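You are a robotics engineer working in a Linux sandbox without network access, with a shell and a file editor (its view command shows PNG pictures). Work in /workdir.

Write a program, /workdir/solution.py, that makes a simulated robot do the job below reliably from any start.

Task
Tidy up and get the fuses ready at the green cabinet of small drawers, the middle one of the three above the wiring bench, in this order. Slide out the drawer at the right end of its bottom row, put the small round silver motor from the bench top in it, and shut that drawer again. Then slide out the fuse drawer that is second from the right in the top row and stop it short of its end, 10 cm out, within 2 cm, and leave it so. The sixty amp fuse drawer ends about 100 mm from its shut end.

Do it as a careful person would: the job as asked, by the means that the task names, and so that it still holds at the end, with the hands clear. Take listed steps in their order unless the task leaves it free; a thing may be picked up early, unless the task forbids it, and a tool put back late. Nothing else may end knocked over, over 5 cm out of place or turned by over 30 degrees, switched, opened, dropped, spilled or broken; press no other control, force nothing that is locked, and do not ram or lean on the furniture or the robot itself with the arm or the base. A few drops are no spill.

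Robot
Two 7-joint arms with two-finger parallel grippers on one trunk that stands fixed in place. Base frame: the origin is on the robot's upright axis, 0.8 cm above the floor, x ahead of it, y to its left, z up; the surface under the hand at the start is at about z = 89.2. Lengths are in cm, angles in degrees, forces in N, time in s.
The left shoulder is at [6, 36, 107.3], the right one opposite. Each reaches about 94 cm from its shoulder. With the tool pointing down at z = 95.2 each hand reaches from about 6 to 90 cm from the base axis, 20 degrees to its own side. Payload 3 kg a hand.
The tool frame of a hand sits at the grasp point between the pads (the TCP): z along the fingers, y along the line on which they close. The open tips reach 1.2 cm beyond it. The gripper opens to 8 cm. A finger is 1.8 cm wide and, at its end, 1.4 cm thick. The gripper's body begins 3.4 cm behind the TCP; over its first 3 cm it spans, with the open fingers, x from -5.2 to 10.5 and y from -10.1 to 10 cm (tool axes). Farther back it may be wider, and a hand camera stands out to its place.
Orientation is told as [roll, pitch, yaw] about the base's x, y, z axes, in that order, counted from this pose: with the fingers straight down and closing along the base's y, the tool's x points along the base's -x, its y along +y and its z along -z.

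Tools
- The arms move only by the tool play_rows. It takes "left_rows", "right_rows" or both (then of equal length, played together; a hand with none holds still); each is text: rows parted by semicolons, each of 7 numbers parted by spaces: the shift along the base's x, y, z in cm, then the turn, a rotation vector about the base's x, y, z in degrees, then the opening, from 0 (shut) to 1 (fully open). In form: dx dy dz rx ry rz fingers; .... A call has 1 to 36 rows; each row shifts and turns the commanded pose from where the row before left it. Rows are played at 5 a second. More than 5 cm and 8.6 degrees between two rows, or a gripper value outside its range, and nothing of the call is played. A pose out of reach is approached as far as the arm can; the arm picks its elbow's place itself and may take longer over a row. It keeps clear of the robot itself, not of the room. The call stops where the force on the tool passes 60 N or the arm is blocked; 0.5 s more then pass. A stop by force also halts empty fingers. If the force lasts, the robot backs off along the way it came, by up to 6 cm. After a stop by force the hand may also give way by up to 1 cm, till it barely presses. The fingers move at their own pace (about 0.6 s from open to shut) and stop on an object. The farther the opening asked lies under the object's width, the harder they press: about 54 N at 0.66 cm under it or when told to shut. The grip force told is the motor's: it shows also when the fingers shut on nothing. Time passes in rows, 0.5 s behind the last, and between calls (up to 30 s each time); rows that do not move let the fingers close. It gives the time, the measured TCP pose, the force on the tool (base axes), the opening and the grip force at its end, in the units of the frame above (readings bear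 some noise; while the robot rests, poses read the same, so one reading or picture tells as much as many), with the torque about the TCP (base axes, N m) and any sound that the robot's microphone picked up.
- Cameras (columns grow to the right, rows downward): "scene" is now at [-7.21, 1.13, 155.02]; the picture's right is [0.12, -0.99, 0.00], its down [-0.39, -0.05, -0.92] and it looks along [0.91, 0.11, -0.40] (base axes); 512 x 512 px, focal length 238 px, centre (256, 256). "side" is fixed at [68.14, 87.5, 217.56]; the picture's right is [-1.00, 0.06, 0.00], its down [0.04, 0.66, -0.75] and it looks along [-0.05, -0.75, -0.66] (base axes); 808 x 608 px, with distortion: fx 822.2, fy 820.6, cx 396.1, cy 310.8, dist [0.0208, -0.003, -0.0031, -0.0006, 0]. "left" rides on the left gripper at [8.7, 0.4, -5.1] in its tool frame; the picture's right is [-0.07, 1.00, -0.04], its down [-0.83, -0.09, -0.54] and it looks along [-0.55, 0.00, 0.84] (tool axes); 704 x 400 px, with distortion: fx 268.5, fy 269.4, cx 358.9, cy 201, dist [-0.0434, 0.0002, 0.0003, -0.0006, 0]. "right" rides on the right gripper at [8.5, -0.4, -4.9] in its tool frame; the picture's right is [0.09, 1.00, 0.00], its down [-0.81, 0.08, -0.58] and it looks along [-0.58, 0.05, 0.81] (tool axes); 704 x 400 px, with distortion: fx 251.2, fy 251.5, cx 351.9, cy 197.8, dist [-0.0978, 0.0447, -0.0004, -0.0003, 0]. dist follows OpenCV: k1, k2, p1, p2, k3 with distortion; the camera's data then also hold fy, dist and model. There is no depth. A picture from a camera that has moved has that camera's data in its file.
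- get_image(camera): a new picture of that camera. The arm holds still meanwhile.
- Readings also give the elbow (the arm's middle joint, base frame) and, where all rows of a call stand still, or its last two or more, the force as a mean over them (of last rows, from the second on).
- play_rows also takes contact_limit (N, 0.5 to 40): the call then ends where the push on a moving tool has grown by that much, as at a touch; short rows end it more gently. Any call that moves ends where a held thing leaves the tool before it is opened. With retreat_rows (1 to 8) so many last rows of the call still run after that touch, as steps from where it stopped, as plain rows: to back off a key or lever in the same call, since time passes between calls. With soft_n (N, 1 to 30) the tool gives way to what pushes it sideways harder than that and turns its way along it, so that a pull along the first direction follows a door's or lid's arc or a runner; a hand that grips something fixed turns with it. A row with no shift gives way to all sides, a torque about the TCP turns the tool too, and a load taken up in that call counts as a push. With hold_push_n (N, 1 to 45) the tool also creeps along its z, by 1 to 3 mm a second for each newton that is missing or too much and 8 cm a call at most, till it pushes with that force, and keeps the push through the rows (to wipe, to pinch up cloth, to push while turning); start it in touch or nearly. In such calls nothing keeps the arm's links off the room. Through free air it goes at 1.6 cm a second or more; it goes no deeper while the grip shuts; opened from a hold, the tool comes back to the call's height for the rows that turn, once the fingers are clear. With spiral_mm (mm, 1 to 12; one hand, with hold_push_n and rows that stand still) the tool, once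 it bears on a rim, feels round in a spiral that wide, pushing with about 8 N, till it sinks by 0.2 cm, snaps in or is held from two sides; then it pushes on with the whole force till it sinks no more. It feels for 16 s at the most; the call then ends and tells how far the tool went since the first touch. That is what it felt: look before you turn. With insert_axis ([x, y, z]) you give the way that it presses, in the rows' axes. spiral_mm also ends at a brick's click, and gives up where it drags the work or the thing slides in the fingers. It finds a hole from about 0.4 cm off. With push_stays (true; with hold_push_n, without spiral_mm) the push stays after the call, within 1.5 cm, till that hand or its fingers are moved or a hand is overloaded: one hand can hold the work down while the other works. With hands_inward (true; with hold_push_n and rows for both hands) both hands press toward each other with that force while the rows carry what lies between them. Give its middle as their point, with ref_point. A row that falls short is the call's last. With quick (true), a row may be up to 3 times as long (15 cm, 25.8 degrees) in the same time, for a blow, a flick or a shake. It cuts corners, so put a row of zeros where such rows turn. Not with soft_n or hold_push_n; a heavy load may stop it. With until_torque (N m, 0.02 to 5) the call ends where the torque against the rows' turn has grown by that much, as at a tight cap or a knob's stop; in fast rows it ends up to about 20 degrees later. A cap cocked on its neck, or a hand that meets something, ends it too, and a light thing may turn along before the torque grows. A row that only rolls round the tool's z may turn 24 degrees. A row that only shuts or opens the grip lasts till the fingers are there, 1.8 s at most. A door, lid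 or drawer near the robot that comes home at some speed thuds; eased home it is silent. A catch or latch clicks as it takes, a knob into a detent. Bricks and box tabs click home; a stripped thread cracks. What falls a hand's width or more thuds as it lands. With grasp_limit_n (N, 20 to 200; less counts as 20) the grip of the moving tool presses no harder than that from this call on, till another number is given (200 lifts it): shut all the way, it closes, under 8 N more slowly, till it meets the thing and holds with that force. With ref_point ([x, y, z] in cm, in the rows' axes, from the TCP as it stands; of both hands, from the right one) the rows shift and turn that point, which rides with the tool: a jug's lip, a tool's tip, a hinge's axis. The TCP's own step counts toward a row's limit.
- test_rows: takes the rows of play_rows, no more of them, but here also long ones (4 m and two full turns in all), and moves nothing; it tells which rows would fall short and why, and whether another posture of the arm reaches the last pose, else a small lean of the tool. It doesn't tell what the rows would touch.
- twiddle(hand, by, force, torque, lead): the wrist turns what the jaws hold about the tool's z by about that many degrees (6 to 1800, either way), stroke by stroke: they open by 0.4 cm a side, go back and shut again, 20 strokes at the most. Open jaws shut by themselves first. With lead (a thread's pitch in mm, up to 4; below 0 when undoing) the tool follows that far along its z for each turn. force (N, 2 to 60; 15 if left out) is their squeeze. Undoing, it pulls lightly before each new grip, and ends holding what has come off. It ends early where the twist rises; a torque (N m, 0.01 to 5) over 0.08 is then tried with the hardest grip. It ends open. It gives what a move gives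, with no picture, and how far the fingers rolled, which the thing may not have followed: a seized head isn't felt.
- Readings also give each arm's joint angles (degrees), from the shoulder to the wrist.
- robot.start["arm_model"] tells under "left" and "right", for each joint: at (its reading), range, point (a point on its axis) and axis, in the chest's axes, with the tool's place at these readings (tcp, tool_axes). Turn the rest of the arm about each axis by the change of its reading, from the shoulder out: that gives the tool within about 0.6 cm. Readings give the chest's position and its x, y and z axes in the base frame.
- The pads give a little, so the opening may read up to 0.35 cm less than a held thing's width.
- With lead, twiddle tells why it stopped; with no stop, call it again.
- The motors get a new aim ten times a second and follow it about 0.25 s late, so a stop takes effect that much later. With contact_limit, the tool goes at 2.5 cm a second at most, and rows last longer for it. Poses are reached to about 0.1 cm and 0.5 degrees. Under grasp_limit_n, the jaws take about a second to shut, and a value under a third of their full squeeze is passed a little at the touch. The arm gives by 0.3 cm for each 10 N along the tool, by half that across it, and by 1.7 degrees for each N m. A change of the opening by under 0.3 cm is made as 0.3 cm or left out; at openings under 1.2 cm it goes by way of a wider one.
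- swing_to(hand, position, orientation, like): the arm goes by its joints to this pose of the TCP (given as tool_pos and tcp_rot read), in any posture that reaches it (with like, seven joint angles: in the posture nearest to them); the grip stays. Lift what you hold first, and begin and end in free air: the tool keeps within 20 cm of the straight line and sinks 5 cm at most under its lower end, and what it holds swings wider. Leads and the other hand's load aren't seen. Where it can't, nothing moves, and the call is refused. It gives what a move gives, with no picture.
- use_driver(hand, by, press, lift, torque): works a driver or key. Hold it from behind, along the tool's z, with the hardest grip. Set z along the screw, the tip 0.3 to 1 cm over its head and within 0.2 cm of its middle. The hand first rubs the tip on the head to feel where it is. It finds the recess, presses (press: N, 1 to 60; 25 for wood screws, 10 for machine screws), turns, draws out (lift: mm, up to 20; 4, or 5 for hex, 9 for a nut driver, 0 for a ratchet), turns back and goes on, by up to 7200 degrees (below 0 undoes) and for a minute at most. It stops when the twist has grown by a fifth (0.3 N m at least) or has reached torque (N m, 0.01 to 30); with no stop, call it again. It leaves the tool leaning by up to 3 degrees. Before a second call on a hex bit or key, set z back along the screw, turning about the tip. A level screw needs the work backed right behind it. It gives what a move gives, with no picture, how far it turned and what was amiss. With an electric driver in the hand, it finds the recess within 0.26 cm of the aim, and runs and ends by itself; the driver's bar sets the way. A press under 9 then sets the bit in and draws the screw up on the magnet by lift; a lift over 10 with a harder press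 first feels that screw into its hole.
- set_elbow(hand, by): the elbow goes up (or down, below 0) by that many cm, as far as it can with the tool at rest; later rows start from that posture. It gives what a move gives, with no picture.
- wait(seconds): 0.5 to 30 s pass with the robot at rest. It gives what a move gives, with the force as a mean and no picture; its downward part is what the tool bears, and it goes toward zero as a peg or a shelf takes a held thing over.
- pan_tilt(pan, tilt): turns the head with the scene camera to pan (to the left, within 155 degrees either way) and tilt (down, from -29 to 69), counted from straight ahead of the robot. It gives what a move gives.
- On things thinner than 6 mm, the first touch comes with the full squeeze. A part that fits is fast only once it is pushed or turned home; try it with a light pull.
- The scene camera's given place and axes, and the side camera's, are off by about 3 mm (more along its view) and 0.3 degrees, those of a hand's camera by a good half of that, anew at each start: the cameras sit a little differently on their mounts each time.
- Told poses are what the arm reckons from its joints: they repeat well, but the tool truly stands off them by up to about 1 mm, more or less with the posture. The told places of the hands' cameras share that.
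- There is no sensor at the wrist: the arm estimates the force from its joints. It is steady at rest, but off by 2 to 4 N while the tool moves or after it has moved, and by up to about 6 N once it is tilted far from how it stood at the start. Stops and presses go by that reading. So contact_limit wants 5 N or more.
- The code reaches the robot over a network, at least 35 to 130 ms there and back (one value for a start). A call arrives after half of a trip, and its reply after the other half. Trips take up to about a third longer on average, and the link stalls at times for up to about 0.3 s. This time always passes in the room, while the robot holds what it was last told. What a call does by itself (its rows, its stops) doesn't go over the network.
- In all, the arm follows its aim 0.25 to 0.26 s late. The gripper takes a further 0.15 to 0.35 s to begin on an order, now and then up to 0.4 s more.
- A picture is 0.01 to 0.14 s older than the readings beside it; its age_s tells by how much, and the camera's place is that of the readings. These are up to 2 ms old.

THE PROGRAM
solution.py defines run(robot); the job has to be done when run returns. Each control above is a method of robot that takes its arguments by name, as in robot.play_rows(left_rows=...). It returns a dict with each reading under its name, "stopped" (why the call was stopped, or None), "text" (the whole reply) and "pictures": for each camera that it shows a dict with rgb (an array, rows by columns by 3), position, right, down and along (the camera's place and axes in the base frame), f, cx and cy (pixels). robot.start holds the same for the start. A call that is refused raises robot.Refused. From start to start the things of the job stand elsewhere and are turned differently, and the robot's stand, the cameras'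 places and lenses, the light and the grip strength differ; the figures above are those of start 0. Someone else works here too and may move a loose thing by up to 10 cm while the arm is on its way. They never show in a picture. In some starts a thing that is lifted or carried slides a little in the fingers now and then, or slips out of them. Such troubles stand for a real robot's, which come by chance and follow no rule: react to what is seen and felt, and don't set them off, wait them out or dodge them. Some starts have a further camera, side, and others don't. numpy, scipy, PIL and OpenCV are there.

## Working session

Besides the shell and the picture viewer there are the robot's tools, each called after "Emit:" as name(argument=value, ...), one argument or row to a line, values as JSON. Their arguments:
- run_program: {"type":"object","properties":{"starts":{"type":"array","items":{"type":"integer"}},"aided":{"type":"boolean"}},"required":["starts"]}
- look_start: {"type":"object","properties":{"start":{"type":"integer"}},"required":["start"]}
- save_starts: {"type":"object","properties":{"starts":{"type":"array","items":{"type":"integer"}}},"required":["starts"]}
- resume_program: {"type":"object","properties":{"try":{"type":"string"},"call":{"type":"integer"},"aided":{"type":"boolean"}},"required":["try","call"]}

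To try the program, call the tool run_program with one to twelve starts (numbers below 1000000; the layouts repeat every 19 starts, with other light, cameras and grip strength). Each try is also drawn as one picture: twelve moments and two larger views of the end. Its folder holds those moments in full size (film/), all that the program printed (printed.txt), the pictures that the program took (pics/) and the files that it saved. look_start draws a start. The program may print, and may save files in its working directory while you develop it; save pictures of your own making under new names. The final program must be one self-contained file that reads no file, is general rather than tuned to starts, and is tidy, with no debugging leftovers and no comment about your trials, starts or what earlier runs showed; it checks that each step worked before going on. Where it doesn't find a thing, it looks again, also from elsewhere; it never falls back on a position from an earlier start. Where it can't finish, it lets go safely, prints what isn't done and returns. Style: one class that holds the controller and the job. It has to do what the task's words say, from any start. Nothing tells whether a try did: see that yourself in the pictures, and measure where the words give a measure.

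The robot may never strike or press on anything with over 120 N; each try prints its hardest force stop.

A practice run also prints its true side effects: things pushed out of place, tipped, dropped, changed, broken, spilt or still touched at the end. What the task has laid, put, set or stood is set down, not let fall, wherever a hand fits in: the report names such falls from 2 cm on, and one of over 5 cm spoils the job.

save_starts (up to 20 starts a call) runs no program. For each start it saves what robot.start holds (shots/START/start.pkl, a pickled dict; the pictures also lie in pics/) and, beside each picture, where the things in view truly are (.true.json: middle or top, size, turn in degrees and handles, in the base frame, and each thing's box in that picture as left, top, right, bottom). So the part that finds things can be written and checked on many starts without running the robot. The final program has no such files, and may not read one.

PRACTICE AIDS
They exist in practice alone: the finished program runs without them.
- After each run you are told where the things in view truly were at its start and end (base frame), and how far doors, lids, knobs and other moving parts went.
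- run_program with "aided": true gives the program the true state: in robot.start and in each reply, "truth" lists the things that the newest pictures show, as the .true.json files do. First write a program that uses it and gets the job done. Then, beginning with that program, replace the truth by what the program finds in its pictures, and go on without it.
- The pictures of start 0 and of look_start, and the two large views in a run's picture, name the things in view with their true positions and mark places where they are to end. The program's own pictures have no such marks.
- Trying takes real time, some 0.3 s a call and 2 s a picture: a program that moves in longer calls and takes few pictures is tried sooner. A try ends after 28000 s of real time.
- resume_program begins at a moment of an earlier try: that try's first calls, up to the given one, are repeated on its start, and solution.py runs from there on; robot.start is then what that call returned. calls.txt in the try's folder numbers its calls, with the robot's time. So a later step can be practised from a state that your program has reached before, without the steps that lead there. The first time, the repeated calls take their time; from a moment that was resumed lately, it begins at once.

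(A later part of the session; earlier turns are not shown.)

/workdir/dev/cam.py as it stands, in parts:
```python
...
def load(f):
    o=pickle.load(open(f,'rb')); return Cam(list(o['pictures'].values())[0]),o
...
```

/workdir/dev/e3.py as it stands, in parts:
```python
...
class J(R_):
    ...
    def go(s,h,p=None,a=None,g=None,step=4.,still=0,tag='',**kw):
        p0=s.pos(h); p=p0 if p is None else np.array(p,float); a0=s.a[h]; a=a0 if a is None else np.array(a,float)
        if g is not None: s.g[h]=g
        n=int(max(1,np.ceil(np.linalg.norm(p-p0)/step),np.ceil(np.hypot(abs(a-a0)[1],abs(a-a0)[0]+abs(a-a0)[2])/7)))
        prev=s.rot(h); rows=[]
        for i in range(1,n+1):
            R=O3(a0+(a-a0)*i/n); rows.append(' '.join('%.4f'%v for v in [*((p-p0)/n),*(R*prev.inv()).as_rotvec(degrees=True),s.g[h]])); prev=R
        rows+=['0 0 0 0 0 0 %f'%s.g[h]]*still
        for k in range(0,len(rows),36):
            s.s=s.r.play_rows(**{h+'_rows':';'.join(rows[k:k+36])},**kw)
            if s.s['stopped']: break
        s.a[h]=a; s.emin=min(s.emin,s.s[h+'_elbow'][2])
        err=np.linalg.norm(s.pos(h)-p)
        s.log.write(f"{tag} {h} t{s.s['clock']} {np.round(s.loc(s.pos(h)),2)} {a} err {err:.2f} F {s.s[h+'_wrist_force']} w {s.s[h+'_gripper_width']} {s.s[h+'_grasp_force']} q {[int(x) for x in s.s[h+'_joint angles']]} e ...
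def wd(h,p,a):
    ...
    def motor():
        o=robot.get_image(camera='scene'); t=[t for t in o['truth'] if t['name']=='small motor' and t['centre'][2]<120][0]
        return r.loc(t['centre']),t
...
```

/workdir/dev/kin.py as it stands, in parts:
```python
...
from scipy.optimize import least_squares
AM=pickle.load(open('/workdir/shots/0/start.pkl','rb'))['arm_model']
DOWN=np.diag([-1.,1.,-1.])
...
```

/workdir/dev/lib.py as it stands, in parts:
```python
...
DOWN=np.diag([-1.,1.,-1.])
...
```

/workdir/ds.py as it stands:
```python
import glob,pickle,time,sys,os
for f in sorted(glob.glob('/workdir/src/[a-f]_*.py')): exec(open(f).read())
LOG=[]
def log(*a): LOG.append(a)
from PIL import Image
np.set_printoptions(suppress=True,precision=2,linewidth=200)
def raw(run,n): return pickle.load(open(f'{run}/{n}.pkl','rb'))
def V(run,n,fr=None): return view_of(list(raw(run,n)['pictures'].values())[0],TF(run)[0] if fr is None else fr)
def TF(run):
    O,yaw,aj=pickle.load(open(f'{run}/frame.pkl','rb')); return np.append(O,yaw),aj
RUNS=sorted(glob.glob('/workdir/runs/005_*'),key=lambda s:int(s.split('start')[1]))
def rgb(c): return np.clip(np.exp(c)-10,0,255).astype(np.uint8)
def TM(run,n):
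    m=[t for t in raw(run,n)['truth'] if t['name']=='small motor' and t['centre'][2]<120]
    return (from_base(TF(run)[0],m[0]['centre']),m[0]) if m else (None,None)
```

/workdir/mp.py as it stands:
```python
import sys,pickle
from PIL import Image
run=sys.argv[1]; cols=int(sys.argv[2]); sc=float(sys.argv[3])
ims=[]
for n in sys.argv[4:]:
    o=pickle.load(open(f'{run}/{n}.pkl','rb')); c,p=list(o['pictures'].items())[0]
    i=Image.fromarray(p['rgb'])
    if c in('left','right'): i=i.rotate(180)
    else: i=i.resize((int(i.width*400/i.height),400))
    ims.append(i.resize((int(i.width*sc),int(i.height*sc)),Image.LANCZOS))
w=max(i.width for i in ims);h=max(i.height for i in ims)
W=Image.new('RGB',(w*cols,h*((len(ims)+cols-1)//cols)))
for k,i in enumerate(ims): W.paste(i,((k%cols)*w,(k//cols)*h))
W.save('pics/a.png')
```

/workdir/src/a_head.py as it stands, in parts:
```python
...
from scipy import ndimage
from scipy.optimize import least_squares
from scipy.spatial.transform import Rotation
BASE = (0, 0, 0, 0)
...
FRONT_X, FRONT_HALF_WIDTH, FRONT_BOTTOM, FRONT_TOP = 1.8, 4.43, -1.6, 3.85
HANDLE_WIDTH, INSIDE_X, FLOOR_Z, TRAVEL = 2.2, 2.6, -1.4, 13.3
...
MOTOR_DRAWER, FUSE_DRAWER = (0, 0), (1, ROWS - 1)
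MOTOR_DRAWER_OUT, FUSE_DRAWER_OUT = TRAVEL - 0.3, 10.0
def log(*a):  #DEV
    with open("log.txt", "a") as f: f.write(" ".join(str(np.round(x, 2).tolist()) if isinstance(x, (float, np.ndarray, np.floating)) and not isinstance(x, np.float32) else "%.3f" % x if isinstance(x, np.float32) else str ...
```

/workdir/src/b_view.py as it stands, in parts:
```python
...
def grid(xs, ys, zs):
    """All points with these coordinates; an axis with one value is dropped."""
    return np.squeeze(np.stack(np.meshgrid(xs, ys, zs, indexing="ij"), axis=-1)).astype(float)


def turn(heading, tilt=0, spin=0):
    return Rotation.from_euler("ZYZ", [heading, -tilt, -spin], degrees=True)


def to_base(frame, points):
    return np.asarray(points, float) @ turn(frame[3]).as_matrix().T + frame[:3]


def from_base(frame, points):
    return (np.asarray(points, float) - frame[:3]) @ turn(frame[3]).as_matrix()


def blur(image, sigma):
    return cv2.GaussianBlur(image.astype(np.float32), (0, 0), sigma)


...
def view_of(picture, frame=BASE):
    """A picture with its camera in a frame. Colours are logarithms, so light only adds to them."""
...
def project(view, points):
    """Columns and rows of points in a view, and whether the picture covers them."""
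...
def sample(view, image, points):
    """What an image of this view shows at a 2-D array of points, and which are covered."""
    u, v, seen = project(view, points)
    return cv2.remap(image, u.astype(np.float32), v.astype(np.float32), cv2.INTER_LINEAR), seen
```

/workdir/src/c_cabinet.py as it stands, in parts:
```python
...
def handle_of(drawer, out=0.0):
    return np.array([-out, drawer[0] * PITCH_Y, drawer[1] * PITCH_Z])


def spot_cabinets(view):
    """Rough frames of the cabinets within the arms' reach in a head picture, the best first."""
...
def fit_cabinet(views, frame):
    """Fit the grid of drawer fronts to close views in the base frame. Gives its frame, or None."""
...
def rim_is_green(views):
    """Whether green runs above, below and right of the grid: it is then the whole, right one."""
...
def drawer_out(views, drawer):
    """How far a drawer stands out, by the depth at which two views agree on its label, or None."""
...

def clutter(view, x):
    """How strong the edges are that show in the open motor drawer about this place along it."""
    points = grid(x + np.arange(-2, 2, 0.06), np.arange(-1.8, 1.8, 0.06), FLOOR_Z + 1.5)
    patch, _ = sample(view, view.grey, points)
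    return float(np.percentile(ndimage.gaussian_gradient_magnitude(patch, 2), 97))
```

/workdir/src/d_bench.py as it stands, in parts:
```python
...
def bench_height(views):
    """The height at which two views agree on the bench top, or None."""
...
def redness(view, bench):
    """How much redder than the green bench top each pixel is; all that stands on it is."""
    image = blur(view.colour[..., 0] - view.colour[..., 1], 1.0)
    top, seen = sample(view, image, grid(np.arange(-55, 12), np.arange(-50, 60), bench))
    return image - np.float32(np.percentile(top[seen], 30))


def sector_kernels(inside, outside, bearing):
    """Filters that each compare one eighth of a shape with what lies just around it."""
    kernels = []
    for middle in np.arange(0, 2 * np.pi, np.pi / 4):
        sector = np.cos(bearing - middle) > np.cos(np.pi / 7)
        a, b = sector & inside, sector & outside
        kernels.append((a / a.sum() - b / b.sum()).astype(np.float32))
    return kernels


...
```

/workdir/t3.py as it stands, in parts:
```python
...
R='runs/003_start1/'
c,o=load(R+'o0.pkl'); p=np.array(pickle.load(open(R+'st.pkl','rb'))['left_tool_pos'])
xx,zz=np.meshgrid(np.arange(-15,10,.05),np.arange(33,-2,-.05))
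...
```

```bash
cd /workdir && python - <<'E'
from ds import *
run='runs/005_start9'
for n in 'b5 g0 g1 g2 sd g3 d2 d3 p0 p1 f0 f5'.split():
    print(n,TM(run,n))
E
cat runs/005_start9/printed.txt; grep -n -i -B3 -A6 "left the\|left t" runs/004_start7/log.txt | cut -c1-220 | head -30; python mp.py runs/005_start9 2 1.1 sd g1 d2 p0
```

```text
b5 (array([-17.15,   4.6 , -38.6 ]), {'name': 'small motor', 'centre': [63.8, 11.9, 92.0], 'size': [2.7, 2.6, 3.2], 'yaw': -84.0, 'tilt': 0, 'foot_top_z': [90.4, 93.6]})
g0 (array([-17.06,   4.71, -33.3 ]), {'name': 'small motor', 'centre': [63.9, 12.0, 97.3], 'size': [2.7, 2.6, 3.2], 'yaw': -84.0, 'tilt': 0, 'foot_top_z': [95.7, 98.9]})
g1 (array([-19.54,   0.44, -38.6 ]), {'name': 'small motor', 'centre': [61.0, 8.0, 92.0], 'size': [2.7, 2.6, 3.2], 'yaw': -77.0, 'tilt': 0, 'foot_top_z': [90.4, 93.6]})
g2 (array([-19.54,   0.44, -38.6 ]), {'name': 'small motor', 'centre': [61.0, 8.0, 92.0], 'size': [2.7, 2.6, 3.2], 'yaw': -77.0, 'tilt': 0, 'foot_top_z': [90.4, 93.6]})
sd (array([-19.54,   0.44, -38.6 ]), {'name': 'small motor', 'centre': [61.0, 8.0, 92.0], 'size': [2.7, 2.6, 3.2], 'yaw': -77.0, 'tilt': 0, 'foot_top_z': [90.4, 93.6]})
g3 (array([-19.54,   0.44, -38.6 ]), {'name': 'small motor', 'centre': [61.0, 8.0, 92.0], 'size': [2.7, 2.6, 3.2], 'yaw': -77.0, 'tilt': 0, 'foot_top_z': [90.4, 93.6]})
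d2 (array([-19.54,   0.44, -38.6 ]), {'name': 'small motor', 'centre': [61.0, 8.0, 92.0], 'size': [2.7, 2.6, 3.2], 'yaw': -77.0, 'tilt': 0, 'foot_top_z': [90.4, 93.6]})
d3 (array([-19.54,   0.44, -38.6 ]), {'name': 'small motor', 'centre': [61.0, 8.0, 92.0], 'size': [2.7, 2.6, 3.2], 'yaw': -77.0, 'tilt': 0, 'foot_top_z': [90.4, 93.6]})
p0 (array([-19.54,   0.44, -38.6 ]), {'name': 'small motor', 'centre': [61.0, 8.0, 92.0], 'size': [2.7, 2.6, 3.2], 'yaw': -77.0, 'tilt': 0, 'foot_top_z': [90.4, 93.6]})
p1 (array([-19.54,   0.44, -38.6 ]), {'name': 'small motor', 'centre': [61.0, 8.0, 92.0], 'size': [2.7, 2.6, 3.2], 'yaw': -77.0, 'tilt': 0, 'foot_top_z': [90.4, 93.6]})
f0 (array([-19.54,   0.44, -38.6 ]), {'name': 'small motor', 'centre': [61.0, 8.0, 92.0], 'size': [2.7, 2.6, 3.2], 'yaw': -77.0, 'tilt': 0, 'foot_top_z': [90.4, 93.6]})
f5 (array([-19.54,   0.44, -38.6 ]), {'name': 'small motor', 'centre': [61.0, 8.0, 92.0], 'size': [2.7, 2.6, 3.2], 'yaw': -77.0, 'tilt': 0, 'foot_top_z': [90.4, 93.6]})
1: left t1.6 [-42.37  49.86 -12.33] [0. 0. 0.] err 0.07 F [-1.4, 0.3, 0.0] w 8.0 0.1 q [-2, -30, -5, 132, -2, 77, -6] e 139 
2- right t4.0 [-33.01 -33.61 -12.25] [0. 0. 0.] err 0.09 F [0.3, 1.0, -0.4] w 8.0 0.0 q [0, -30, -6, 132, -3, 77, -5] e 139 
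3- right t7.6 [-31.95 -16.38   4.68] [-6.34019175 45.          0.        ] err 0.06 F [-0.9, 1.6, -0.9] w 8.0 0.0 q [-1, -44, 14, 132, -4, 47, 21] e 135 
4- right t14.4 [-22.16  -0.22  12.  ] [  -6.34019175   90.         -180.        ] err 0.27 F [-3.1, -0.3, -0.8] w 8.0 0.0 q [-6, -20, 29, 113, -89, 27, -79] e 139 
5- right t16.3 [-22.02  16.    11.91] [  -6.34019175   90.         -180.        ] err 0.09 F [-1.3, 0.7, -0.5] w 8.0 0.1 q [1, 5, 47, 91, -97, 55, -84] e 138 
6- right t18.5 [-8.55  0.01  0.06] [  -6.34019175   90.         -180.        ] err 0.07 F [-1.7, 1.1, 1.4] w 4.81 0.0 q [-9, 5, 34, 103, -118, 35, -59] e 138 
7- right t21.7 [-2.53  0.01 -0.06] [  -6.34019175   90.         -180.        ] err 0.08 F [-2.5, 0.6, 1.1] w 4.81 0.0 q [-8, 16, 33, 91, -120, 35, -64] e 136 
--
21- right t54.2 [-17.12   4.38 -32.04] [-6.34019175 15.          0.        ] err 0.07 F [-0.5, 0.3, -0.8] w 7.98 0.0 q [-5, 24, 36, 108, -32, 44, 56] e 133 
22- right t57.4 [-16.19   4.32 -37.52] [-6.34019175 15.          0.        ] err 0.09 F [-0.6, 0.3, 0.5] w 7.98 0.1 q [-2, 29, 32, 107, -38, 39, 59] e 131 
23-grip right t59.1 [-16.17   4.32 -37.52] [-6.34019175 15.          0.        ] err 0.02 F [1.3, -1.0, -0.3] w 2.48 28.7 q [-2, 30, 32, 107, -37, 39, 59] e 131 
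24: right t60.6 [-17.12   4.25 -32.1 ] [-6.34019175 15.          0.        ] err 0.13 F [-0.1, 1.5, 0.6] w 0.0 22.6 q [-4, 23, 35, 108, -32, 43, 56] e 134 stopped in row 4 (right hand): the held thing left the tool; the 
25- right t62.7 [-22.99   2.02 -24.04] [-6.34019175 15.          0.        ] err 0.05 F [0.6, 0.5, -1.2] w 0.0 22.5 q [-10, 4, 40, 118, -16, 46, 47] e 138 
26- right t65.6 [-2.199e+01 -1.000e-02  8.010e+00] [-6.34019175 30.          0.        ] err 0.02 F [-1.1, 0.4, -1.2] w 0.0 22.3 q [-9, -4, 38, 85, -15, 73, 36] e 139 
27- right t67.8 [-7.73  0.02  7.73] [-6.34019175 31.          0.        ] err 0.08 F [-1.6, -0.5, -1.2] w 0.0 22.5 q [2, 29, 39, 46, -37, 84, 35] e 132 
28-down right t70.8 [-7.7   0.    2.47] [-6.34019175 25.          0.        ] err 0.03 F [0.0, 0.8, -0.2] w 0.0 22.6 q [-1, 27, 39, 54, -33, 82, 36] e 132 
29-down right t73.1 [-7.69 -0.    1.06] [-6.34019175 25.          0.        ] err 1.06 F [2.3, 1.2, 2.5] w 0.0 23.2 q [-3, 26, 39, 59, -31, 80, 37] e 133 stopped in row 8 (right hand): the force on the tool changed by as
30- right t74.5 [-7.68 -0.03  1.1 ] [-6.34019175 25.          0.        ] err 0.05 F [2.4, 0.5, 1.1] w 3.1 0.1 q [-3, 26, 39, 59, -31, 79, 37] e 133 
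```

View /workdir/pics/a.png

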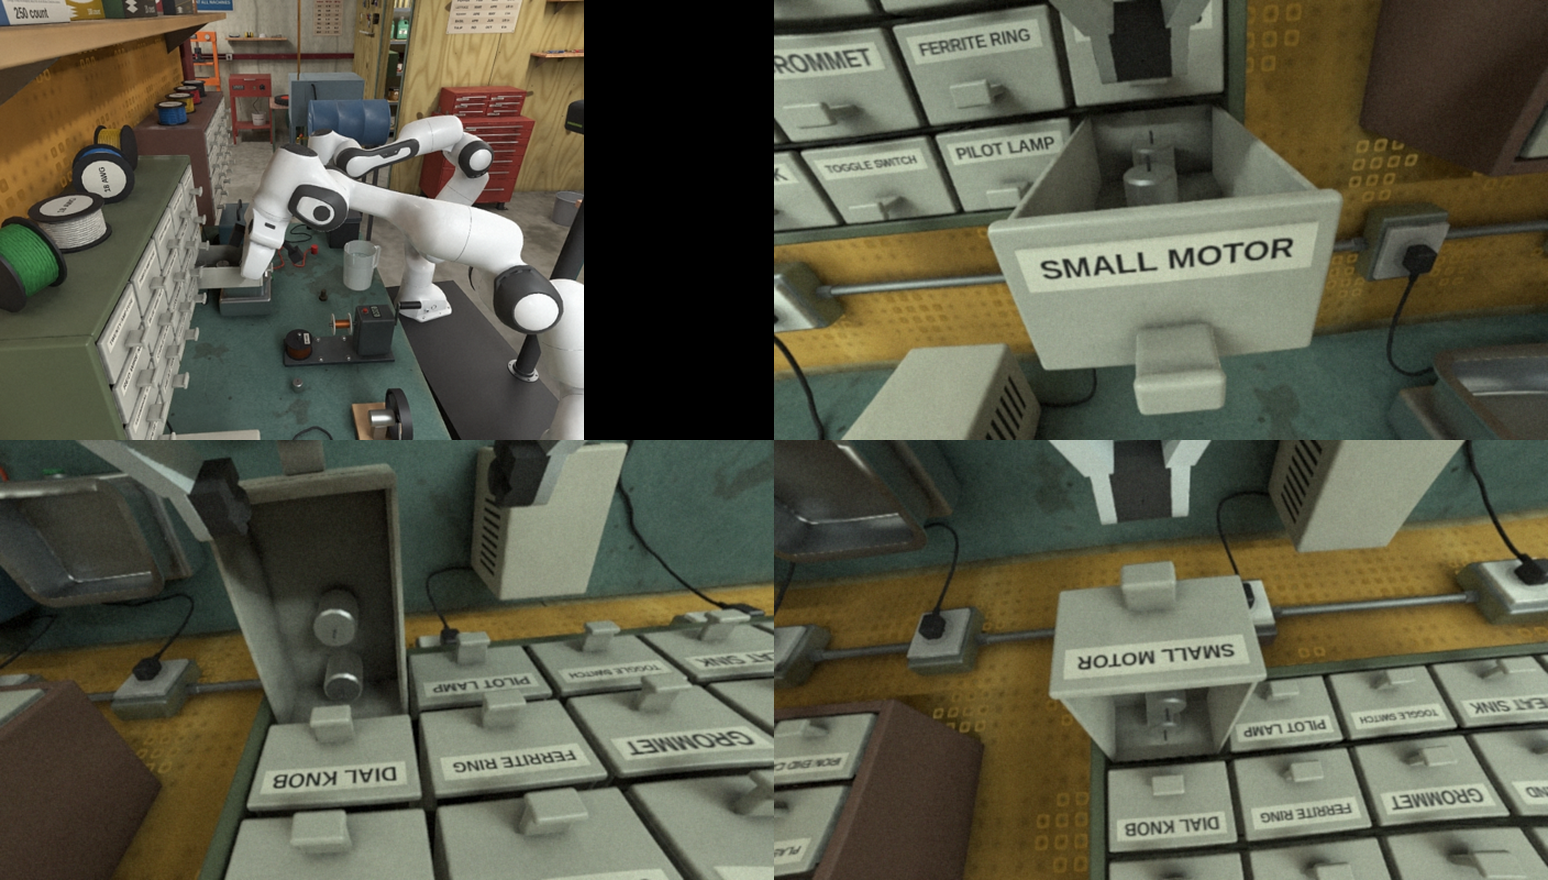

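```bash
cd /workdir && python - <<'E'
s=open('src/a_head.py').read()
s=s.replace('''def log(*a):''','''MOTOR_RADIUS, MOTOR_HEIGHT = 1.3, 2.9

# The hands. Postures are the left arm's, elbow up; the right arm takes their mirror image.
OPEN, HALF_OPEN = 8.0, 4.8
FACING, PEERING, SCANNING = (0, 100, 180), (0, 65, 180), (0, -10, 0)
FACING_POSTURE = (20, 0, -25, 110, 90, 25, 85)
DOWN_POSTURE = (20, 0, -15, 100, 10, 80, -35)
PARKED_POSTURE = (0, -30, 0, 132, 0, 77, 0)
CLEAR_X = -22.0
TOUCH = 10
def log(*a):''')
open('src/a_head.py','w').write(s)
s=open('src/d_bench.py').read()
s=s[:s.index('def sector_kernels')]+'''def disc_filters(step):
    """Filters that each compare an eighth of the motor's top with what lies just around it."""
    x, y = np.meshgrid(*[np.arange(-16, 17) * step] * 2)
    beyond = np.hypot(x, y) - MOTOR_RADIUS
    for middle in np.arange(0, 2 * np.pi, np.pi / 4):
        sector = np.cos(np.arctan2(y, x) - middle) > np.cos(np.pi / 7)
        inside, outside = sector & (abs(beyond + 0.5) < 0.4), sector & (abs(beyond - 0.4) < 0.25)
        yield (inside / inside.sum() - outside / outside.sum()).astype(np.float32)


def spot_motor(views, bench, xs, ys):
    step = 0.125
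    images = [np.minimum(redness(view, bench), 0.3) for view in views]
    best = (0, None)
    for height in MOTOR_HEIGHT + np.array([-0.4, 0, 0.4]):
        points = grid(np.arange(*xs, step), np.arange(*ys, step), bench + height)
        scores = []
        for view, image in zip(views, images):
            top, seen = sample(view, image, points)
            sectors = np.sort([cv2.filter2D(top, -1, k) for k in disc_filters(step)], axis=0)
            scores.append(sectors[:2].mean(axis=0) * seen)
        scores = np.median(scores, axis=0)
        if scores.max() > best[0]:
            best = scores.max(), points[np.unravel_index(scores.argmax(), scores.shape)]
    log("motor", *best)  #DEV
    return best[1] if best[0] > 0.055 else None


def fit_rim(views, bench, top):
    angles = np.linspace(0, 2 * np.pi, 48, endpoint=False)
    ring = np.stack([np.cos(angles), np.sin(angles), 0 * angles], axis=1)
    images = [redness(view, bench) + 0.25 * blur(view.grey, 0.7) for view in views]

    def faintness(circle):
        rings = circle[:3] + (circle[3] + np.array([-0.12, 0.12]))[:, None, None] * ring
        steps = [np.diff(sample(view, image, rings)[0], axis=0) for view, image in zip(views, images)]
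        return np.mean(np.tanh(np.array(steps) / 0.1))

    start = np.append(top, MOTOR_RADIUS)
    simplex = start + np.vstack([np.zeros(4), np.diag([0.3, 0.3, 0.3, -0.1])])
    return minimize(faintness, start, method="Nelder-Mead", options={"initial_simplex": simplex}).x


def find_motor(views, bench, xs=(-48, 10), ys=(-50, 60)):
    top = spot_motor(views, bench, xs, ys)
    if top is None:
        return None
    x, y, z, radius = fit_rim(views, bench, top)
    return SimpleNamespace(grasp=np.array([x, y, bench + 2.35]), top=np.array([x, y, z]), radius=radius,
                           headings=range(-90, 91, 15))


def still_there(view, bench, motor):
    step = 0.125
    points = motor.top + grid(np.arange(-24, 25) * step, np.arange(-24, 25) * step, 0)
    top, seen = sample(view, np.minimum(redness(view, bench), 0.3), points)
    sectors = np.sort([cv2.filter2D(top, -1, k) for k in disc_filters(step)], axis=0)[:2].mean(axis=0)
    off = points[np.unravel_index(sectors.argmax(), sectors.shape)] - motor.top
    log("still", sectors.max(), off)  #DEV
    return sectors.max() > 0.04 and np.linalg.norm(off) < 1


def clearance_map(views, bench):
    """A function that tells how far points are from the cabinet and from things on the bench.

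    Space counts as free wherever some view sees the bare bench top through it.
    """
    points = grid(np.arange(-60, 13), np.arange(-60, 70), bench + np.arange(50))
    x, y, z = np.moveaxis(points, -1, 0)
    solid = z < bench + 18
    for view in views:
        bare = ndimage.binary_erosion(abs(redness(view, bench)) < 0.075, iterations=2)
        u, v, seen = project(view, points)
        solid &= ~(seen & bare[np.rint(v).astype(int), np.rint(u).astype(int)])
    solid &= ndimage.binary_opening(solid[..., :1], np.ones((4, 4, 1)))
    open_drawer = (x > -TRAVEL - 1) & (abs(y) < FRONT_HALF_WIDTH + 1) & (z < FRONT_TOP + 0.5)
    solid |= (z > FRONT_BOTTOM - 0.5) & (open_drawer | (x > -1))
    distance = ndimage.distance_transform_edt(~solid) - ndimage.distance_transform_edt(solid)
    return lambda places: ndimage.map_coordinates(
        distance, np.moveaxis(places - points[0, 0, 0], -1, 0), order=1, mode="nearest")


def arm_balls(attitude, to_shoulder):
    """Middles, counted from the TCP, and radii of balls that stand for a hand and its wrist."""
    lean = turn(*attitude)
    up = lean.apply((0, 0, 1))
    back = to_shoulder - up * (up @ to_shoulder)
    wrist = WRIST_UP * up + WRIST_BACK * back / np.linalg.norm(back)
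    parts = [(lean.apply(grid(0, (-4.7, 4.7), 0.5)), 1.0),
             (lean.apply(grid(0, np.linspace(-8, 8, 9), 5.5)), 2.6),
             (lean.apply(grid((-9.5, 3.5), 0, 6)), 2.0),
             (lean.apply(grid(0, 0, (13, 19, 25))), 4.8),
             ([wrist], 5.5)]
    return np.vstack([balls for balls, _ in parts]), np.hstack([[r] * len(b) for b, r in parts])


def plan_pick(motor, bench, clearance, shoulder):
    """The clearest way to the motor: down in front of the open drawer, in below it and down.

    Gives the hand's attitude and the corners of the way.
    """
    def cost(plan):
        (heading, tilt, _), way = plan
        balls, radii = arm_balls(plan[0], shoulder - motor.grasp)
        places = np.linspace(way[:-1], way[1:], 7).reshape(-1, 1, 3)
        lack = np.maximum(3.5 + radii - clearance(places + balls), 0).max(axis=0)
        detour = np.linalg.norm(way[1] - way[2])
        return np.sum(lack ** 3) + 0.02 * abs(heading) - 0.3 * tilt + 0.1 * detour

    x, y, _ = motor.grasp
    gates = [(min(x, limit), y + side) for limit in (-20, -24) for side in (0, -4, 4, -8, 8)]
    ways = [np.array([(*gate, bench + 22), (*gate, bench + 7), (x, y, bench + 7), motor.grasp])
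            for gate in gates]
    attitudes = [(heading, tilt, 0) for heading in motor.headings for tilt in (15, 5)]
    plan = min(itertools.product(attitudes, ways), key=cost)
    balls, radii = arm_balls(plan[0], shoulder - motor.grasp); log("plan", plan[0], plan[1][0], cost(plan), (clearance(np.linspace(plan[1][:-1], plan[1][1:], 7).reshape(-1, 1, 3) + balls) - radii).min(0).round(1))  #DEV
    return plan
'''
open('src/d_bench.py','w').write(s)
s=open('src/a_head.py').read()
s=s.replace('import least_squares','import least_squares, minimize').replace('OPEN, HALF_OPEN =','WRIST_UP, WRIST_BACK, WRIST_REACH = 20.7, 8.8, 70.8\nOPEN, HALF_OPEN =')
open('src/a_head.py','w').write(s)
E
cat > tv5.py <<'E'
from ds import *
for run in RUNS:
    LOG.clear(); fr=TF(run)[0]
    c,m=TM(run,'b1'); vs=[V(run,n) for n in ('a0','a1','b0','b1')]; b=bench_height(vs[2:]); t=time.time()
    M=find_motor(vs,b); t1=time.time()-t; st=[still_there(V(run,n),b,M) for n in ('b2','b3')]
    t=time.time(); cl=clearance_map(vs+[V(run,'sc')],b); plan_pick(M,b,cl,from_base(fr,[6,36*np.sign(fr[1]),107.3]))
    print(run[-7:],'%.3f'%LOG[0][1],c[:2],(M.top-c)[:2],'dtop %.2f dr %.2f'%(M.top[2]-c[2]-m['size'][2]/2,M.radius-m['size'][0]/2),'%.2f'%LOG[2][1],LOG[2][2][:2],round(t1,1),round(time.time()-t,1),LOG[3][1],LOG[3][2][:2],LOG[3][4].min(),LOG[3][4].argmin())
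E
python tv5.py
```

```text
_start0 0.145 [-16.02   4.  ] [-0.44  0.  ] dtop -0.27 dr -0.01 0.19 [0.12 0.  ] 1.6 0.2 (15, 15, 0) [-20.     4.01] 3.2 2
_start2 0.166 [-13.75   1.31] [-0.3   0.33] dtop -0.46 dr 0.05 0.19 [0.38 0.  ] 1.6 0.2 (15, 15, 0) [-20.     5.64] 2.8 16
_start3 0.124 [-19.21   3.53] [ 0.02 -0.23] dtop -0.06 dr -0.03 0.16 [0.12 0.12] 1.6 0.2 (-30, 15, 0) [-20.    3.3] 3.3 11
_start5 0.120 [-18.33   3.7 ] [-0.03  0.2 ] dtop -0.75 dr -0.03 0.14 [0.5  0.12] 1.6 0.2 (-30, 15, 0) [-20.    3.9] 3.1 2
_start6 0.157 [-12.95   4.58] [-0.03 -0.1 ] dtop -0.45 dr -0.01 0.19 [0.38 0.12] 1.6 0.2 (0, 15, 0) [-20.     8.48] 3.6 11
_start8 0.127 [-17.72   5.07] [-0.43 -0.05] dtop -0.29 dr -0.01 0.16 [0.25 0.  ] 1.6 0.2 (15, 15, 0) [-20.     5.02] 3.2 2
_start9 0.119 [-17.15   4.6 ] [-0.07  0.03] dtop 0.02 dr -0.03 0.15 [ 0.   -0.12] 1.6 0.2 (15, 15, 0) [-20.     4.63] 3.3 2
start10 0.121 [-16.32   4.28] [-0.51 -0.  ] dtop -0.42 dr -0.01 0.02 [-3.   -2.75] 1.6 0.2 (15, 15, 0) [-20.     4.28] 3.2 2
start11 0.102 [-18.42   4.92] [-0.17  0.08] dtop -0.21 dr -0.01 0.15 [0.38 0.  ] 1.6 0.2 (15, 15, 0) [-20.   5.] 2.8 2
start12 0.129 [-17.45   3.2 ] [0.11 0.06] dtop -0.17 dr -0.01 0.17 [0. 0.] 1.6 0.2 (30, 15, 0) [-20.     3.26] 3.6 2
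start13 0.136 [-17.11   3.77] [-0.19 -0.02] dtop -0.17 dr 0.02 0.18 [0.12 0.  ] 1.6 0.2 (-30, 15, 0) [-20.     3.75] 3.0 2
start14 0.161 [-15.19   0.52] [-0.14 -0.19] dtop -0.46 dr -0.02 0.20 [0.25 0.  ] 1.7 0.2 (-60, 15, 0) [-20.     0.33] 3.1 2
```

```bash
cd /workdir && python - <<'E'
s=open('src/d_bench.py').read()
s=s.replace("np.maximum(3.5 + radii","np.maximum(3 + radii").replace("0.02 * abs(heading)","0.03 * abs(heading)")
s=s.replace("return sectors.max() > 0.04 and np.linalg.norm(off) < 1","return off if sectors.max() > 0.05 and np.linalg.norm(off) < 1.2 else None")
open('src/d_bench.py','w').write(s)
E
cat > src/g_job.py <<'E'


class CabinetJob:
    """Controls one hand at a time and does the job. A step that fails raises RuntimeError."""

    def __init__(self, robot):
        self.robot = robot
        self.readings = robot.start
        self.shoulders = {hand: np.add(robot.start["chest position"], arm["point"][0])
                          for hand, arm in robot.start["arm_model"].items() if hand in SIDES}
        self.frame = BASE
        self.hand = "left"
        self.opening = OPEN
        self.head_picture = None

    # The controller.

    def reading(self, name):
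        return np.array(self.readings[f"{self.hand}_{name}"], float)

    def place(self):
        return from_base(self.frame, self.reading("tool_pos"))

    def stretch(self, hand, place, tilt):
        """How far an arm's wrist is from its shoulder with the hand in this pose."""
        offset = place - from_base(self.frame, self.shoulders[hand])
        *across, up = turn(0, tilt).inv().apply(offset)
        return np.hypot(up + WRIST_UP, np.linalg.norm(across) - WRIST_BACK)

    def play(self, place, attitude=None, step=4.0, **options):
        """Head straight for a pose, by this step in each row, till something stops the hand."""
        shift = to_base(self.frame, place) - self.reading("tool_pos")
        now = Rotation.from_euler("xyz", self.reading("tcp_rot"), degrees=True)
        goal = now if attitude is None else turn(self.frame[3]) * turn(*attitude)
        twist = (goal * now.inv()).as_rotvec(degrees=True)
        count = 1 + int(max(np.linalg.norm(shift) / step, np.linalg.norm(twist) / 7))
        row = " ".join(f"{n:.4f}" for n in (*shift / count, *twist / count, self.opening / OPEN))
        for played in range(0, count, MOST_ROWS):
            rows = ";".join([row] * min(MOST_ROWS, count - played))
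            self.readings = self.robot.play_rows(**{f"{self.hand}_rows": rows}, **options)
            self.note("play", place, attitude)  #DEV
            if self.readings["stopped"]:
                return

    def note(self, tag, place, attitude):  #DEV
        log(tag, self.hand[0], self.readings["clock"], self.place(), attitude or "", "err", np.linalg.norm(self.place() - place), "F", self.reading("wrist_force"), "w", self.reading("gripper_width"), "q", self.reading("joint angles").astype(int), "e", self.reading("elbow").astype(int), (self.readings["stopped"] or "")[:100])  #DEV

    def move(self, place, attitude=None, **options):
        """Go straight to a pose. A thing that slips from the fingers only interrupts that."""
        held = self.holds_motor()
        self.play(place, attitude, **options)
        if held and not self.holds_motor():
            self.play(place, attitude, **options)
        if np.linalg.norm(self.place() - place) > 1:
            raise RuntimeError(f"the {self.hand} hand was held up on its way")

    def swing(self, place, attitude, posture, frame=None):
        """Go through free air by the joints, into a posture with the elbow up."""
        frame = self.frame if frame is None else frame
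        if self.hand == "right":
            posture = np.multiply(posture, (-1, 1, -1, 1, -1, 1, -1))
        orientation = (turn(frame[3]) * turn(*attitude)).as_euler("xyz", degrees=True)
        self.readings = self.robot.swing_to(
            hand=self.hand, position=to_base(frame, place).tolist(),
            orientation=orientation.tolist(), like=[float(angle) for angle in posture])
        self.note("swing", place, attitude)  #DEV
        if self.readings["stopped"]:
            raise RuntimeError(self.readings["stopped"])

    def grip(self, opening, **options):
        """Drive the fingers to an opening, and give the one that they reach."""
        self.opening = opening
        self.play(self.place(), **options)
        return float(self.reading("gripper_width"))

    def holds_motor(self):
        return self.opening == 0 and abs(self.reading("gripper_width") - 2 * MOTOR_RADIUS) < 0.8

    def picture(self, camera):
        import pickle; o = self.robot.get_image(camera=camera); self.n = getattr(self, "n", 0) + 1; o["frame"] = self.frame; pickle.dump(o, open(f"v{self.n}.pkl", "wb")); log("PIC", self.n); return o["pictures"][camera]  #DEV
        return self.robot.get_image(camera=camera)["pictures"][camera]

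    def look(self, places, attitude=None):
        """Take a picture with the hand's camera from each of these places."""
        pictures = []
        for place in places:
            self.move(place, attitude)
            pictures.append(self.picture(self.hand))
        return pictures

    def views(self, pictures):
        return [view_of(picture, self.frame) for picture in pictures]

    def park(self):
        self.swing((45, 42 * SIDES[self.hand], 122), (0, 0, 0), PARKED_POSTURE, BASE)

    def face(self, drawer):
        """Bring the hand that reaches a drawer best before the cabinet, and park the other."""
        hand = min(SIDES, key=lambda side: self.stretch(side, handle_of(drawer), FACING[1]))
        if hand != self.hand:
            self.park()
            self.hand = hand
        self.swing((SWING_X, 10 * SIDES[hand], 12), FACING, FACING_POSTURE)

    def back_off(self):
        """Draw the hand straight back from the cabinet, to where it can swing."""
        x, y, z = self.place()
        self.move((min(x, SWING_X), y, z), step=3)

    # The cabinet and its drawers.

    def find_cabinet(self):
        for self.hand in SIDES:
            self.park()
        for pan in (5, 25, -20):
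            self.readings = self.robot.pan_tilt(pan=pan, tilt=20)
            self.head_picture = self.picture("scene")
            for self.frame in spot_cabinets(view_of(self.head_picture)):
                if self.confirm_cabinet():
                    return
                self.park()
        raise RuntimeError("the green cabinet is not to be seen")

    def confirm_cabinet(self):
        """Look at the spotted cabinet from near by; if it is the green one, keep its true frame."""
        self.face(MOTOR_DRAWER)
        for x, z in ((CLEAR_X, 12), (CLEAR_X - 4, 9)):
            pictures = self.look([(x, 2, z), (x, 18, z)], (0, 105, 180))
            frame = fit_cabinet([view_of(picture) for picture in pictures], self.frame)
            if frame is not None and rim_is_green([view_of(shot, frame) for shot in pictures]):
                self.frame = frame
                return True
        return False

    def measure(self, drawer):
        """How far a drawer stands out."""
        self.opening = OPEN
        for side, rise in ((4, 0), (3, -2), (5, 2)):
            places = handle_of(drawer) + grid(CLEAR_X, (side, -side), rise)
            out = drawer_out(self.views(self.look(places, FACING)), drawer)
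            if out is not None:
                return out
        raise RuntimeError("the drawer's front is not to be seen")

    def set_drawer(self, drawer, target):
        """Slide a drawer till it is seen to stand this far out, more firmly if it sticks."""
        out = self.measure(drawer)
        for force in (15, 15, 30, 40):
            self.slide(drawer, out, target, force)
            out = self.measure(drawer)
            if abs(out - target) < 0.6:
                return out
        raise RuntimeError(f"the drawer stays {out:.1f} cm out")

    def slide(self, drawer, out, target, force):
        """Take a drawer by its handle, move it, easing it over the last bit, and let go."""
        handle = handle_of(drawer, out)
        attitude = FACING if drawer[1] > 0 else (0, 90, 180)
        self.opening = HALF_OPEN
        self.move(handle - 5 * INWARD, attitude, step=3)
        self.play(handle, step=0.5, contact_limit=TOUCH)
        if abs(self.grip(0, soft_n=5) - HANDLE_WIDTH) < 0.5:
            stroke = out - target
            end = self.place()[0] + stroke + (0.6 if target == 0 else 0)
            if abs(stroke) > 1:
                self.play(self.place() + (stroke - np.sign(stroke)) * INWARD, step=0.8, soft_n=5)
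            self.play((end, *self.place()[1:]), step=0.1, contact_limit=force)
        self.grip(HALF_OPEN)
        self.move(self.place() - 5 * INWARD, step=2)

    def look_into_drawer(self):
        """A view down into the open motor drawer, from and back to where the hand can swing."""
        self.opening = OPEN
        self.move((CLEAR_X, 0, 8), PEERING)
        view, = self.views(self.look([(-12, 0, 8)]))
        self.back_off()
        return view

    # The motor.

    def put_motor_away(self):
        before = self.look_into_drawer()
        spot = free_spot(before)
        for _ in range(5):
            attitude, way = self.pick_motor()
            try:
                self.stow_motor(spot)
            except RuntimeError:
                self.put_back(attitude, way)
                raise
            self.face(MOTOR_DRAWER)
            if something_added(before, self.look_into_drawer()):
                return
        raise RuntimeError("the motor does not arrive in the drawer")

    def survey(self):
        """Search the bench for the motor, from below the drawer outward."""
        for middle in (4, 4, -14, 22):
            side = SIDES[self.hand]
            places = [(SWING_X - 2, middle + 15 * side, -8), (SWING_X - 2, middle - 15 * side, -8),
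                      (SWING_X + 2, middle - 10 * side, -18), (SWING_X + 2, middle + 10 * side, -18)]
            views = self.views(self.look(places, SCANNING))
            bench = bench_height(views[2:])
            log("bench", bench)  #DEV
            motor = None if bench is None else find_motor(views, bench)
            if motor is not None:
                return motor, bench, clearance_map(views + self.views([self.head_picture]), bench)
        raise RuntimeError("the motor is not to be seen on the bench")

    def pick_motor(self):
        """Find the motor and lift it clear of the bench. Gives the attitude and way it took."""
        self.swing((SWING_X - 2, 10 * SIDES[self.hand], 0), SCANNING, DOWN_POSTURE)
        for _ in range(6):
            self.opening = OPEN
            motor, bench, clearance = self.survey()
            shoulder = from_base(self.frame, self.shoulders[self.hand])
            attitude, way = plan_pick(motor, bench, clearance, shoulder)
            self.move(way[0], attitude)
            passed = self.creep_along(way[1:3])
            if passed == 2:
                self.grasp(motor, bench)
            for corner in way[passed::-1]:
                self.move(corner, step=1.5)
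            if self.holds_motor():
                return attitude, way
        raise RuntimeError("the motor cannot be got hold of")

    def creep_along(self, corners):
        """Go slowly from corner to corner till the hand touches. Gives how many were passed."""
        for passed, corner in enumerate(corners):
            self.play(corner, contact_limit=TOUCH)
            if np.linalg.norm(self.place() - corner) > 1:
                return passed
        return len(corners)

    def grasp(self, motor, bench):
        """From above the motor, see that it still is there, go down and shut the fingers on it."""
        view, = self.views([self.picture(self.hand)])
        shift = still_there(view, bench, motor)
        if shift is None:
            return
        self.play(motor.grasp + shift, step=0.3, contact_limit=TOUCH)
        if self.place()[2] < motor.grasp[2] + 0.5:
            self.grip(0)
            if not self.holds_motor():
                self.grip(OPEN)

    def stow_motor(self, spot):
        """Carry the motor round the drawer's front and set it down inside, unless it is lost."""
        def attitude(place):
            reached = (t for t in range(25, 50) if self.stretch(self.hand, place, t) < WRIST_REACH)
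            return 0, next(reached, 50), 0

        above, inside, floor = grid(spot, 0, (7.8, 2.6, 0))
        x, y, _ = self.place()
        self.move((min(x, CLEAR_X), y, above[2]), (0, 25, 0), step=3)
        if self.holds_motor():
            self.move(above, attitude(above), step=2)
            self.play(inside, attitude(inside), step=0.4, contact_limit=TOUCH)
            if not self.readings["stopped"]:
                self.set_down(floor)
            self.move(above, attitude(above), step=1)
        self.back_off()
        if self.holds_motor():
            raise RuntimeError("something in the drawer is in the motor's way")

    def set_down(self, below):
        """Lower the motor toward a place till it touches down, and open the fingers a little."""
        width = float(self.reading("gripper_width"))
        self.play(below, step=0.15, contact_limit=7)
        self.grip(width + 0.7)

    def put_back(self, attitude, way):
        """Return the motor, if it is held, along the way that it came."""
        if self.holds_motor():
            self.back_off()
            self.move(way[0], attitude, step=2)
            passed = self.creep_along(way[1:3])
            self.set_down((*self.place()[:2], way[-1][2] - 1))
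            for corner in way[passed::-1]:
                self.move(corner, step=1.5)

    # The job.

    def set_fuse_drawer(self):
        self.back_off()
        self.face(FUSE_DRAWER)
        out = self.set_drawer(FUSE_DRAWER, FUSE_DRAWER_OUT)
        print(f"The fuse drawer stands {out:.1f} cm out.")

    def run(self):
        steps = [("find the green cabinet", self.find_cabinet),
                 ("open the motor drawer", lambda: self.set_drawer(MOTOR_DRAWER, MOTOR_DRAWER_OUT)),
                 ("put the motor in it", self.put_motor_away),
                 ("shut the motor drawer", lambda: self.set_drawer(MOTOR_DRAWER, 0)),
                 ("slide out the fuse drawer", self.set_fuse_drawer)]
        for done, (_, step) in enumerate(steps):
            try:
                step()
            except (RuntimeError, self.robot.Refused) as trouble:
                print(f"Stopped: {trouble}. Not done:", ", ".join(name for name, _ in steps[done:]))
                self.let_go()
                return

    def let_go(self):
        if self.opening == 0:
            self.grip(HALF_OPEN)
        self.play(self.place() - 5 * INWARD, contact_limit=TOUCH)


def run(robot):
    CabinetJob(robot).run()
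E
python - <<'E'
s=open('/workdir/src/a_head.py').read()
s=s.replace("CLEAR_X = -22.0\n","CLEAR_X, SWING_X = -22.0, -28.0\nSIDES = {\"left\": 1, \"right\": -1}\nINWARD = np.array([1.0, 0, 0])\nMOST_ROWS = 36\n")
open('/workdir/src/a_head.py','w').write(s)
s=open('/workdir/src/c_cabinet.py').read()
s=s[:s.index('def clutter')]+'''def drawer_edges(view):
    """The strength of the edges that show along the middle of the open motor drawer."""
    xs = INSIDE_X - MOTOR_DRAWER_OUT + np.arange(0.8, 10, 0.06)
    patch, _ = sample(view, view.grey, grid(xs, np.arange(-2.2, 2.2, 0.06), FLOOR_Z + 1.5))
    return xs, ndimage.gaussian_gradient_magnitude(patch, 2)


def free_spot(view):
    """The x of the barest place for the motor in the open drawer, the front being preferred."""
    def clutter(depth):
        return np.percentile(edges[abs(xs - front - depth) < 1.8], 97) * (1 + 0.2 * abs(depth - 3))

    xs, edges = drawer_edges(view)
    front = INSIDE_X - MOTOR_DRAWER_OUT
    log("clutter", np.array([clutter(d) for d in np.arange(2.5, 8, 0.5)]) * 100)  #DEV
    return front + min(np.arange(2.5, 8, 0.5), key=clutter)


def something_added(before, after):
    """Whether outlines show in the drawer where it was bare before."""
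    (_, old), (_, new) = drawer_edges(before), drawer_edges(after)
    share = np.mean(new > 1.5 * ndimage.maximum_filter(old, 15) + 0.004)
    log("added", share * 100)  #DEV
    return share > 0.01
'''
open('/workdir/src/c_cabinet.py','w').write(s)
E
cat > tv7.py <<'E'
from ds import *
for run in RUNS:
    LOG.clear(); s=free_spot(V(run,'d0')); something_added(V(run,'d0'),V(run,'d2')); something_added(V(run,'d1'),V(run,'d3')); something_added(V(run,'d2'),V(run,'d0'))
    print(run[-7:],s,LOG[0][1],[round(l[1],2).item() for l in LOG[1:]])
E
python tv7.py
cat > tk.py <<'E'
from ds import *
sys.path.insert(0,'dev'); from kin import *
# families of postures for the swing poses
for h,sg in (('left',1),('right',-1)):
  for name,p,a,seed in (('face',(-28,10*sg,12),(0,100,180),[20,0,-25,110,90,25,85]),('down',(-30,10*sg,0),(0,-10,0),[20,0,-15,100,10,80,-35])):
    fr=np.array([78,3*sg,130,0.]); P=to_base(fr,p); R=turn(*a).as_matrix()@DOWN
    for q1 in (-20,0,20,40,60):
      for alt in ((0,1) if name=='face' else (0,)):
        q0=np.array(seed,float); q0[0]=q1
        if alt: q0[[4,6]]*=-1
        if sg<0:q0*=[-1,1,-1,1,-1,1,-1]
        q,e=ik(h,P,R,q0,np.array([.05,.001,.001,.001,.001,.001,.001])); print(h,name,q.round(),round(e,2),fk(h,q)[2][3].round())
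E
python tk.py
```

```text
_start0 -7.4 [ 1.03  0.94  2.01  6.15  8.16  8.82 14.07 21.43 24.01 25.42 26.83] [23.21, 19.92, 0.0]
_start2 -7.4 [ 1.03  1.    2.35  5.18  7.14  8.01 12.36 18.61 20.06 21.24 22.42] [21.45, 17.8, 0.02]
_start3 -7.9 [ 1.36  1.92  5.03  7.98  8.79 12.11 21.5  23.21 24.66 26.11 27.56] [19.94, 17.74, 0.0]
_start5 -7.9 [ 1.17  1.21  3.18  6.45  7.81  8.6  17.99 22.94 24.37 25.8  27.24] [21.02, 15.63, 0.0]
_start6 -7.9 [ 1.09  1.49  5.57  7.69  8.73 13.6  20.34 22.07 23.44 24.82 26.2 ] [21.13, 17.29, 0.0]
_start8 -7.4 [ 0.93  0.82  1.14  4.25  5.99  6.47  8.28 18.52 21.52 22.79 24.05] [23.75, 18.37, 0.0]
_start9 -7.9 [ 1.76  2.5   6.85  9.12  9.88 15.26 20.55 21.92 23.29 24.66 26.03] [0.0, 0.0, 0.0]
start10 -7.4 [ 1.68  1.57  3.08  7.03  8.75  9.81 17.01 23.08 24.74 26.19 27.65] [18.68, 15.73, 0.0]
start11 -7.9 [ 1.22  1.3   4.83  7.35  8.35 11.95 20.23 21.63 22.98 24.33 25.69] [20.81, 17.19, 0.0]
start12 -7.9 [ 1.18  2.43  5.    7.48  8.26 14.88 20.02 21.36 22.69 24.03 25.36] [20.45, 18.37, 0.0]
start13 -7.4 [ 1.49  1.47  4.37  7.27  8.11  8.78 16.75 23.22 24.67 26.12 27.57] [20.38, 17.4, 0.0]
start14 -7.4 [ 1.63  1.49  2.46  5.55  7.63  8.62 17.1  23.15 24.71 26.16 27.62] [19.48, 17.23, 0.0]
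left face [-43. -57.  54. 114. 164.  -6.  59.] 0.19 [ -7.  15. 129.]
left face [ -20.  -45.   32.  126. -115.    8.  -43.] 0.0 [ -9.  26. 135.]
left face [-43. -57.  54. 115. 164.  -6.  59.] 0.34 [ -7.  15. 129.]
left face [   0.  -39.   21.  129. -113.   20.  -55.] 0.0 [ -8.  33. 137.]
left face [-16. -31.  53. 122.  86. -33. 119.] 2.88 [ -4.  26. 137.]
left face [  20.  -36.    9.  131. -114.   31.  -62.] 0.0 [ -6.  39. 138.]
left face [-14. -30.  52. 122.  85. -33. 119.] 2.95 [ -4.  27. 137.]
left face [  40.  -36.   -5.  132. -117.   40.  -67.] 0.0 [ -3.  44. 138.]
left face [-41. -56.  53. 115. 164.  -6.  57.] 0.82 [ -7.  16. 129.]
left face [  60.  -38.  -18.  133. -120.   50.  -73.] 0.0 [  1.  49. 137.]
left down [-20.  -8.  42.  90.   9. 105.  23.] 0.0 [  9.  31. 139.]
left down [  0.  -6.  24.  90.   7. 105.  25.] 0.0 [ 10.  33. 140.]
left down [ 20.  -6.   6.  90.   5. 105.  27.] 0.0 [ 10.  33. 140.]
left down [ 40.  -6. -12.  90.   3. 105.  28.] 0.0 [ 11.  34. 140.]
left down [ 60.  -7. -31.  90.   2. 105.  30.] 0.0 [ 11.  35. 140.]
right face [  20.  -36.    9.  131. -114.   31.  -62.] 0.0 [ -6. -39. 138.]
right face [-43. -56.  53. 115. 164.  -6.  58.] 0.5 [ -7. -15. 129.]
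right face [   0.  -39.   21.  129. -113.   20.  -55.] 0.0 [ -8. -33. 137.]
right face [-43. -57.  54. 115. 164.  -6.  59.] 0.34 [ -7. -15. 129.]
right face [ -20.  -45.   32.  126. -115.    8.  -43.] 0.0 [ -9. -26. 135.]
right face [-20. -31.  56. 121.  88. -33. 119.] 2.83 [ -3. -25. 137.]
right face [ -40.  -54.   44.  117. -147.   -5.    2.] 0.0 [ -7. -18. 131.]
right face [-44. -57.  54. 114. 164.  -6.  59.] 0.03 [ -7. -15. 128.]
right face [ -43.  -55.   48.  114. -164.   -6.   23.] 0.16 [ -7. -16. 130.]
right face [-51. -72.  59. 125. 119.   5. 119.] 0.1 [ -6.  -9. 121.]
right down [ 20.  -6.   6.  90.   5. 105.  27.] 0.0 [ 10. -33. 140.]
right down [  0.  -6.  24.  90.   7. 105.  25.] 0.0 [ 10. -33. 140.]
right down [-20.  -8.  42.  90.   9. 105.  23.] 0.0 [  9. -31. 139.]
right down [-40. -12.  58.  89.  14. 106.  19.] 0.0 [  9. -29. 139.]
right down [-60. -24.  67.  89.  24. 110.  10.] 0.0 [  8. -24. 138.]
```

```bash
cd /workdir && python - <<'E'
s=open('src/a_head.py').read()
s=s.replace("Postures are the left arm's, elbow up; the right arm takes their mirror image.","Postures are joint angles with the elbow up.").replace("(20, 0, -25, 110, 90, 25, 85)","(30, -36, 2, 131, -115, 35, -65)").replace("(20, 0, -15, 100, 10, 80, -35)","(25, -6, 2, 90, 5, 105, 27)")
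open('src/a_head.py','w').write(s)
s=open('src/g_job.py').read()
s=s.replace('''        if self.hand == "right":
            posture = np.multiply(posture, (-1, 1, -1, 1, -1, 1, -1))
''','').replace("like=[float(angle) for angle in posture]","like=list(posture)")
open('src/g_job.py','w').write(s)
s=open('src/c_cabinet.py').read()
s=s.replace("np.arange(2.5, 8, 0.5)","np.arange(2.8, 8, 0.5)").replace("(1 + 0.2 * abs(depth - 3))","depth").replace("share > 0.01","share > 0.03")
open('src/c_cabinet.py','w').write(s)
E
cat > build.sh <<'E'
#!/bin/sh
# build.sh dev [extra.py] | final
if [ "$1" = final ]; then cat src/*.py | grep -v '#DEV' > solution.py; else cat src/*.py $2 > solution.py; fi
python -c "import ast;ast.parse(open('solution.py').read())"
E
chmod +x build.sh; ./build.sh dev
python -c "
import pickle
print(pickle.load(open('shots/3/start.pkl','rb'))['arm_model'].keys())"
```

```text
dict_keys(['left', 'right'])
```

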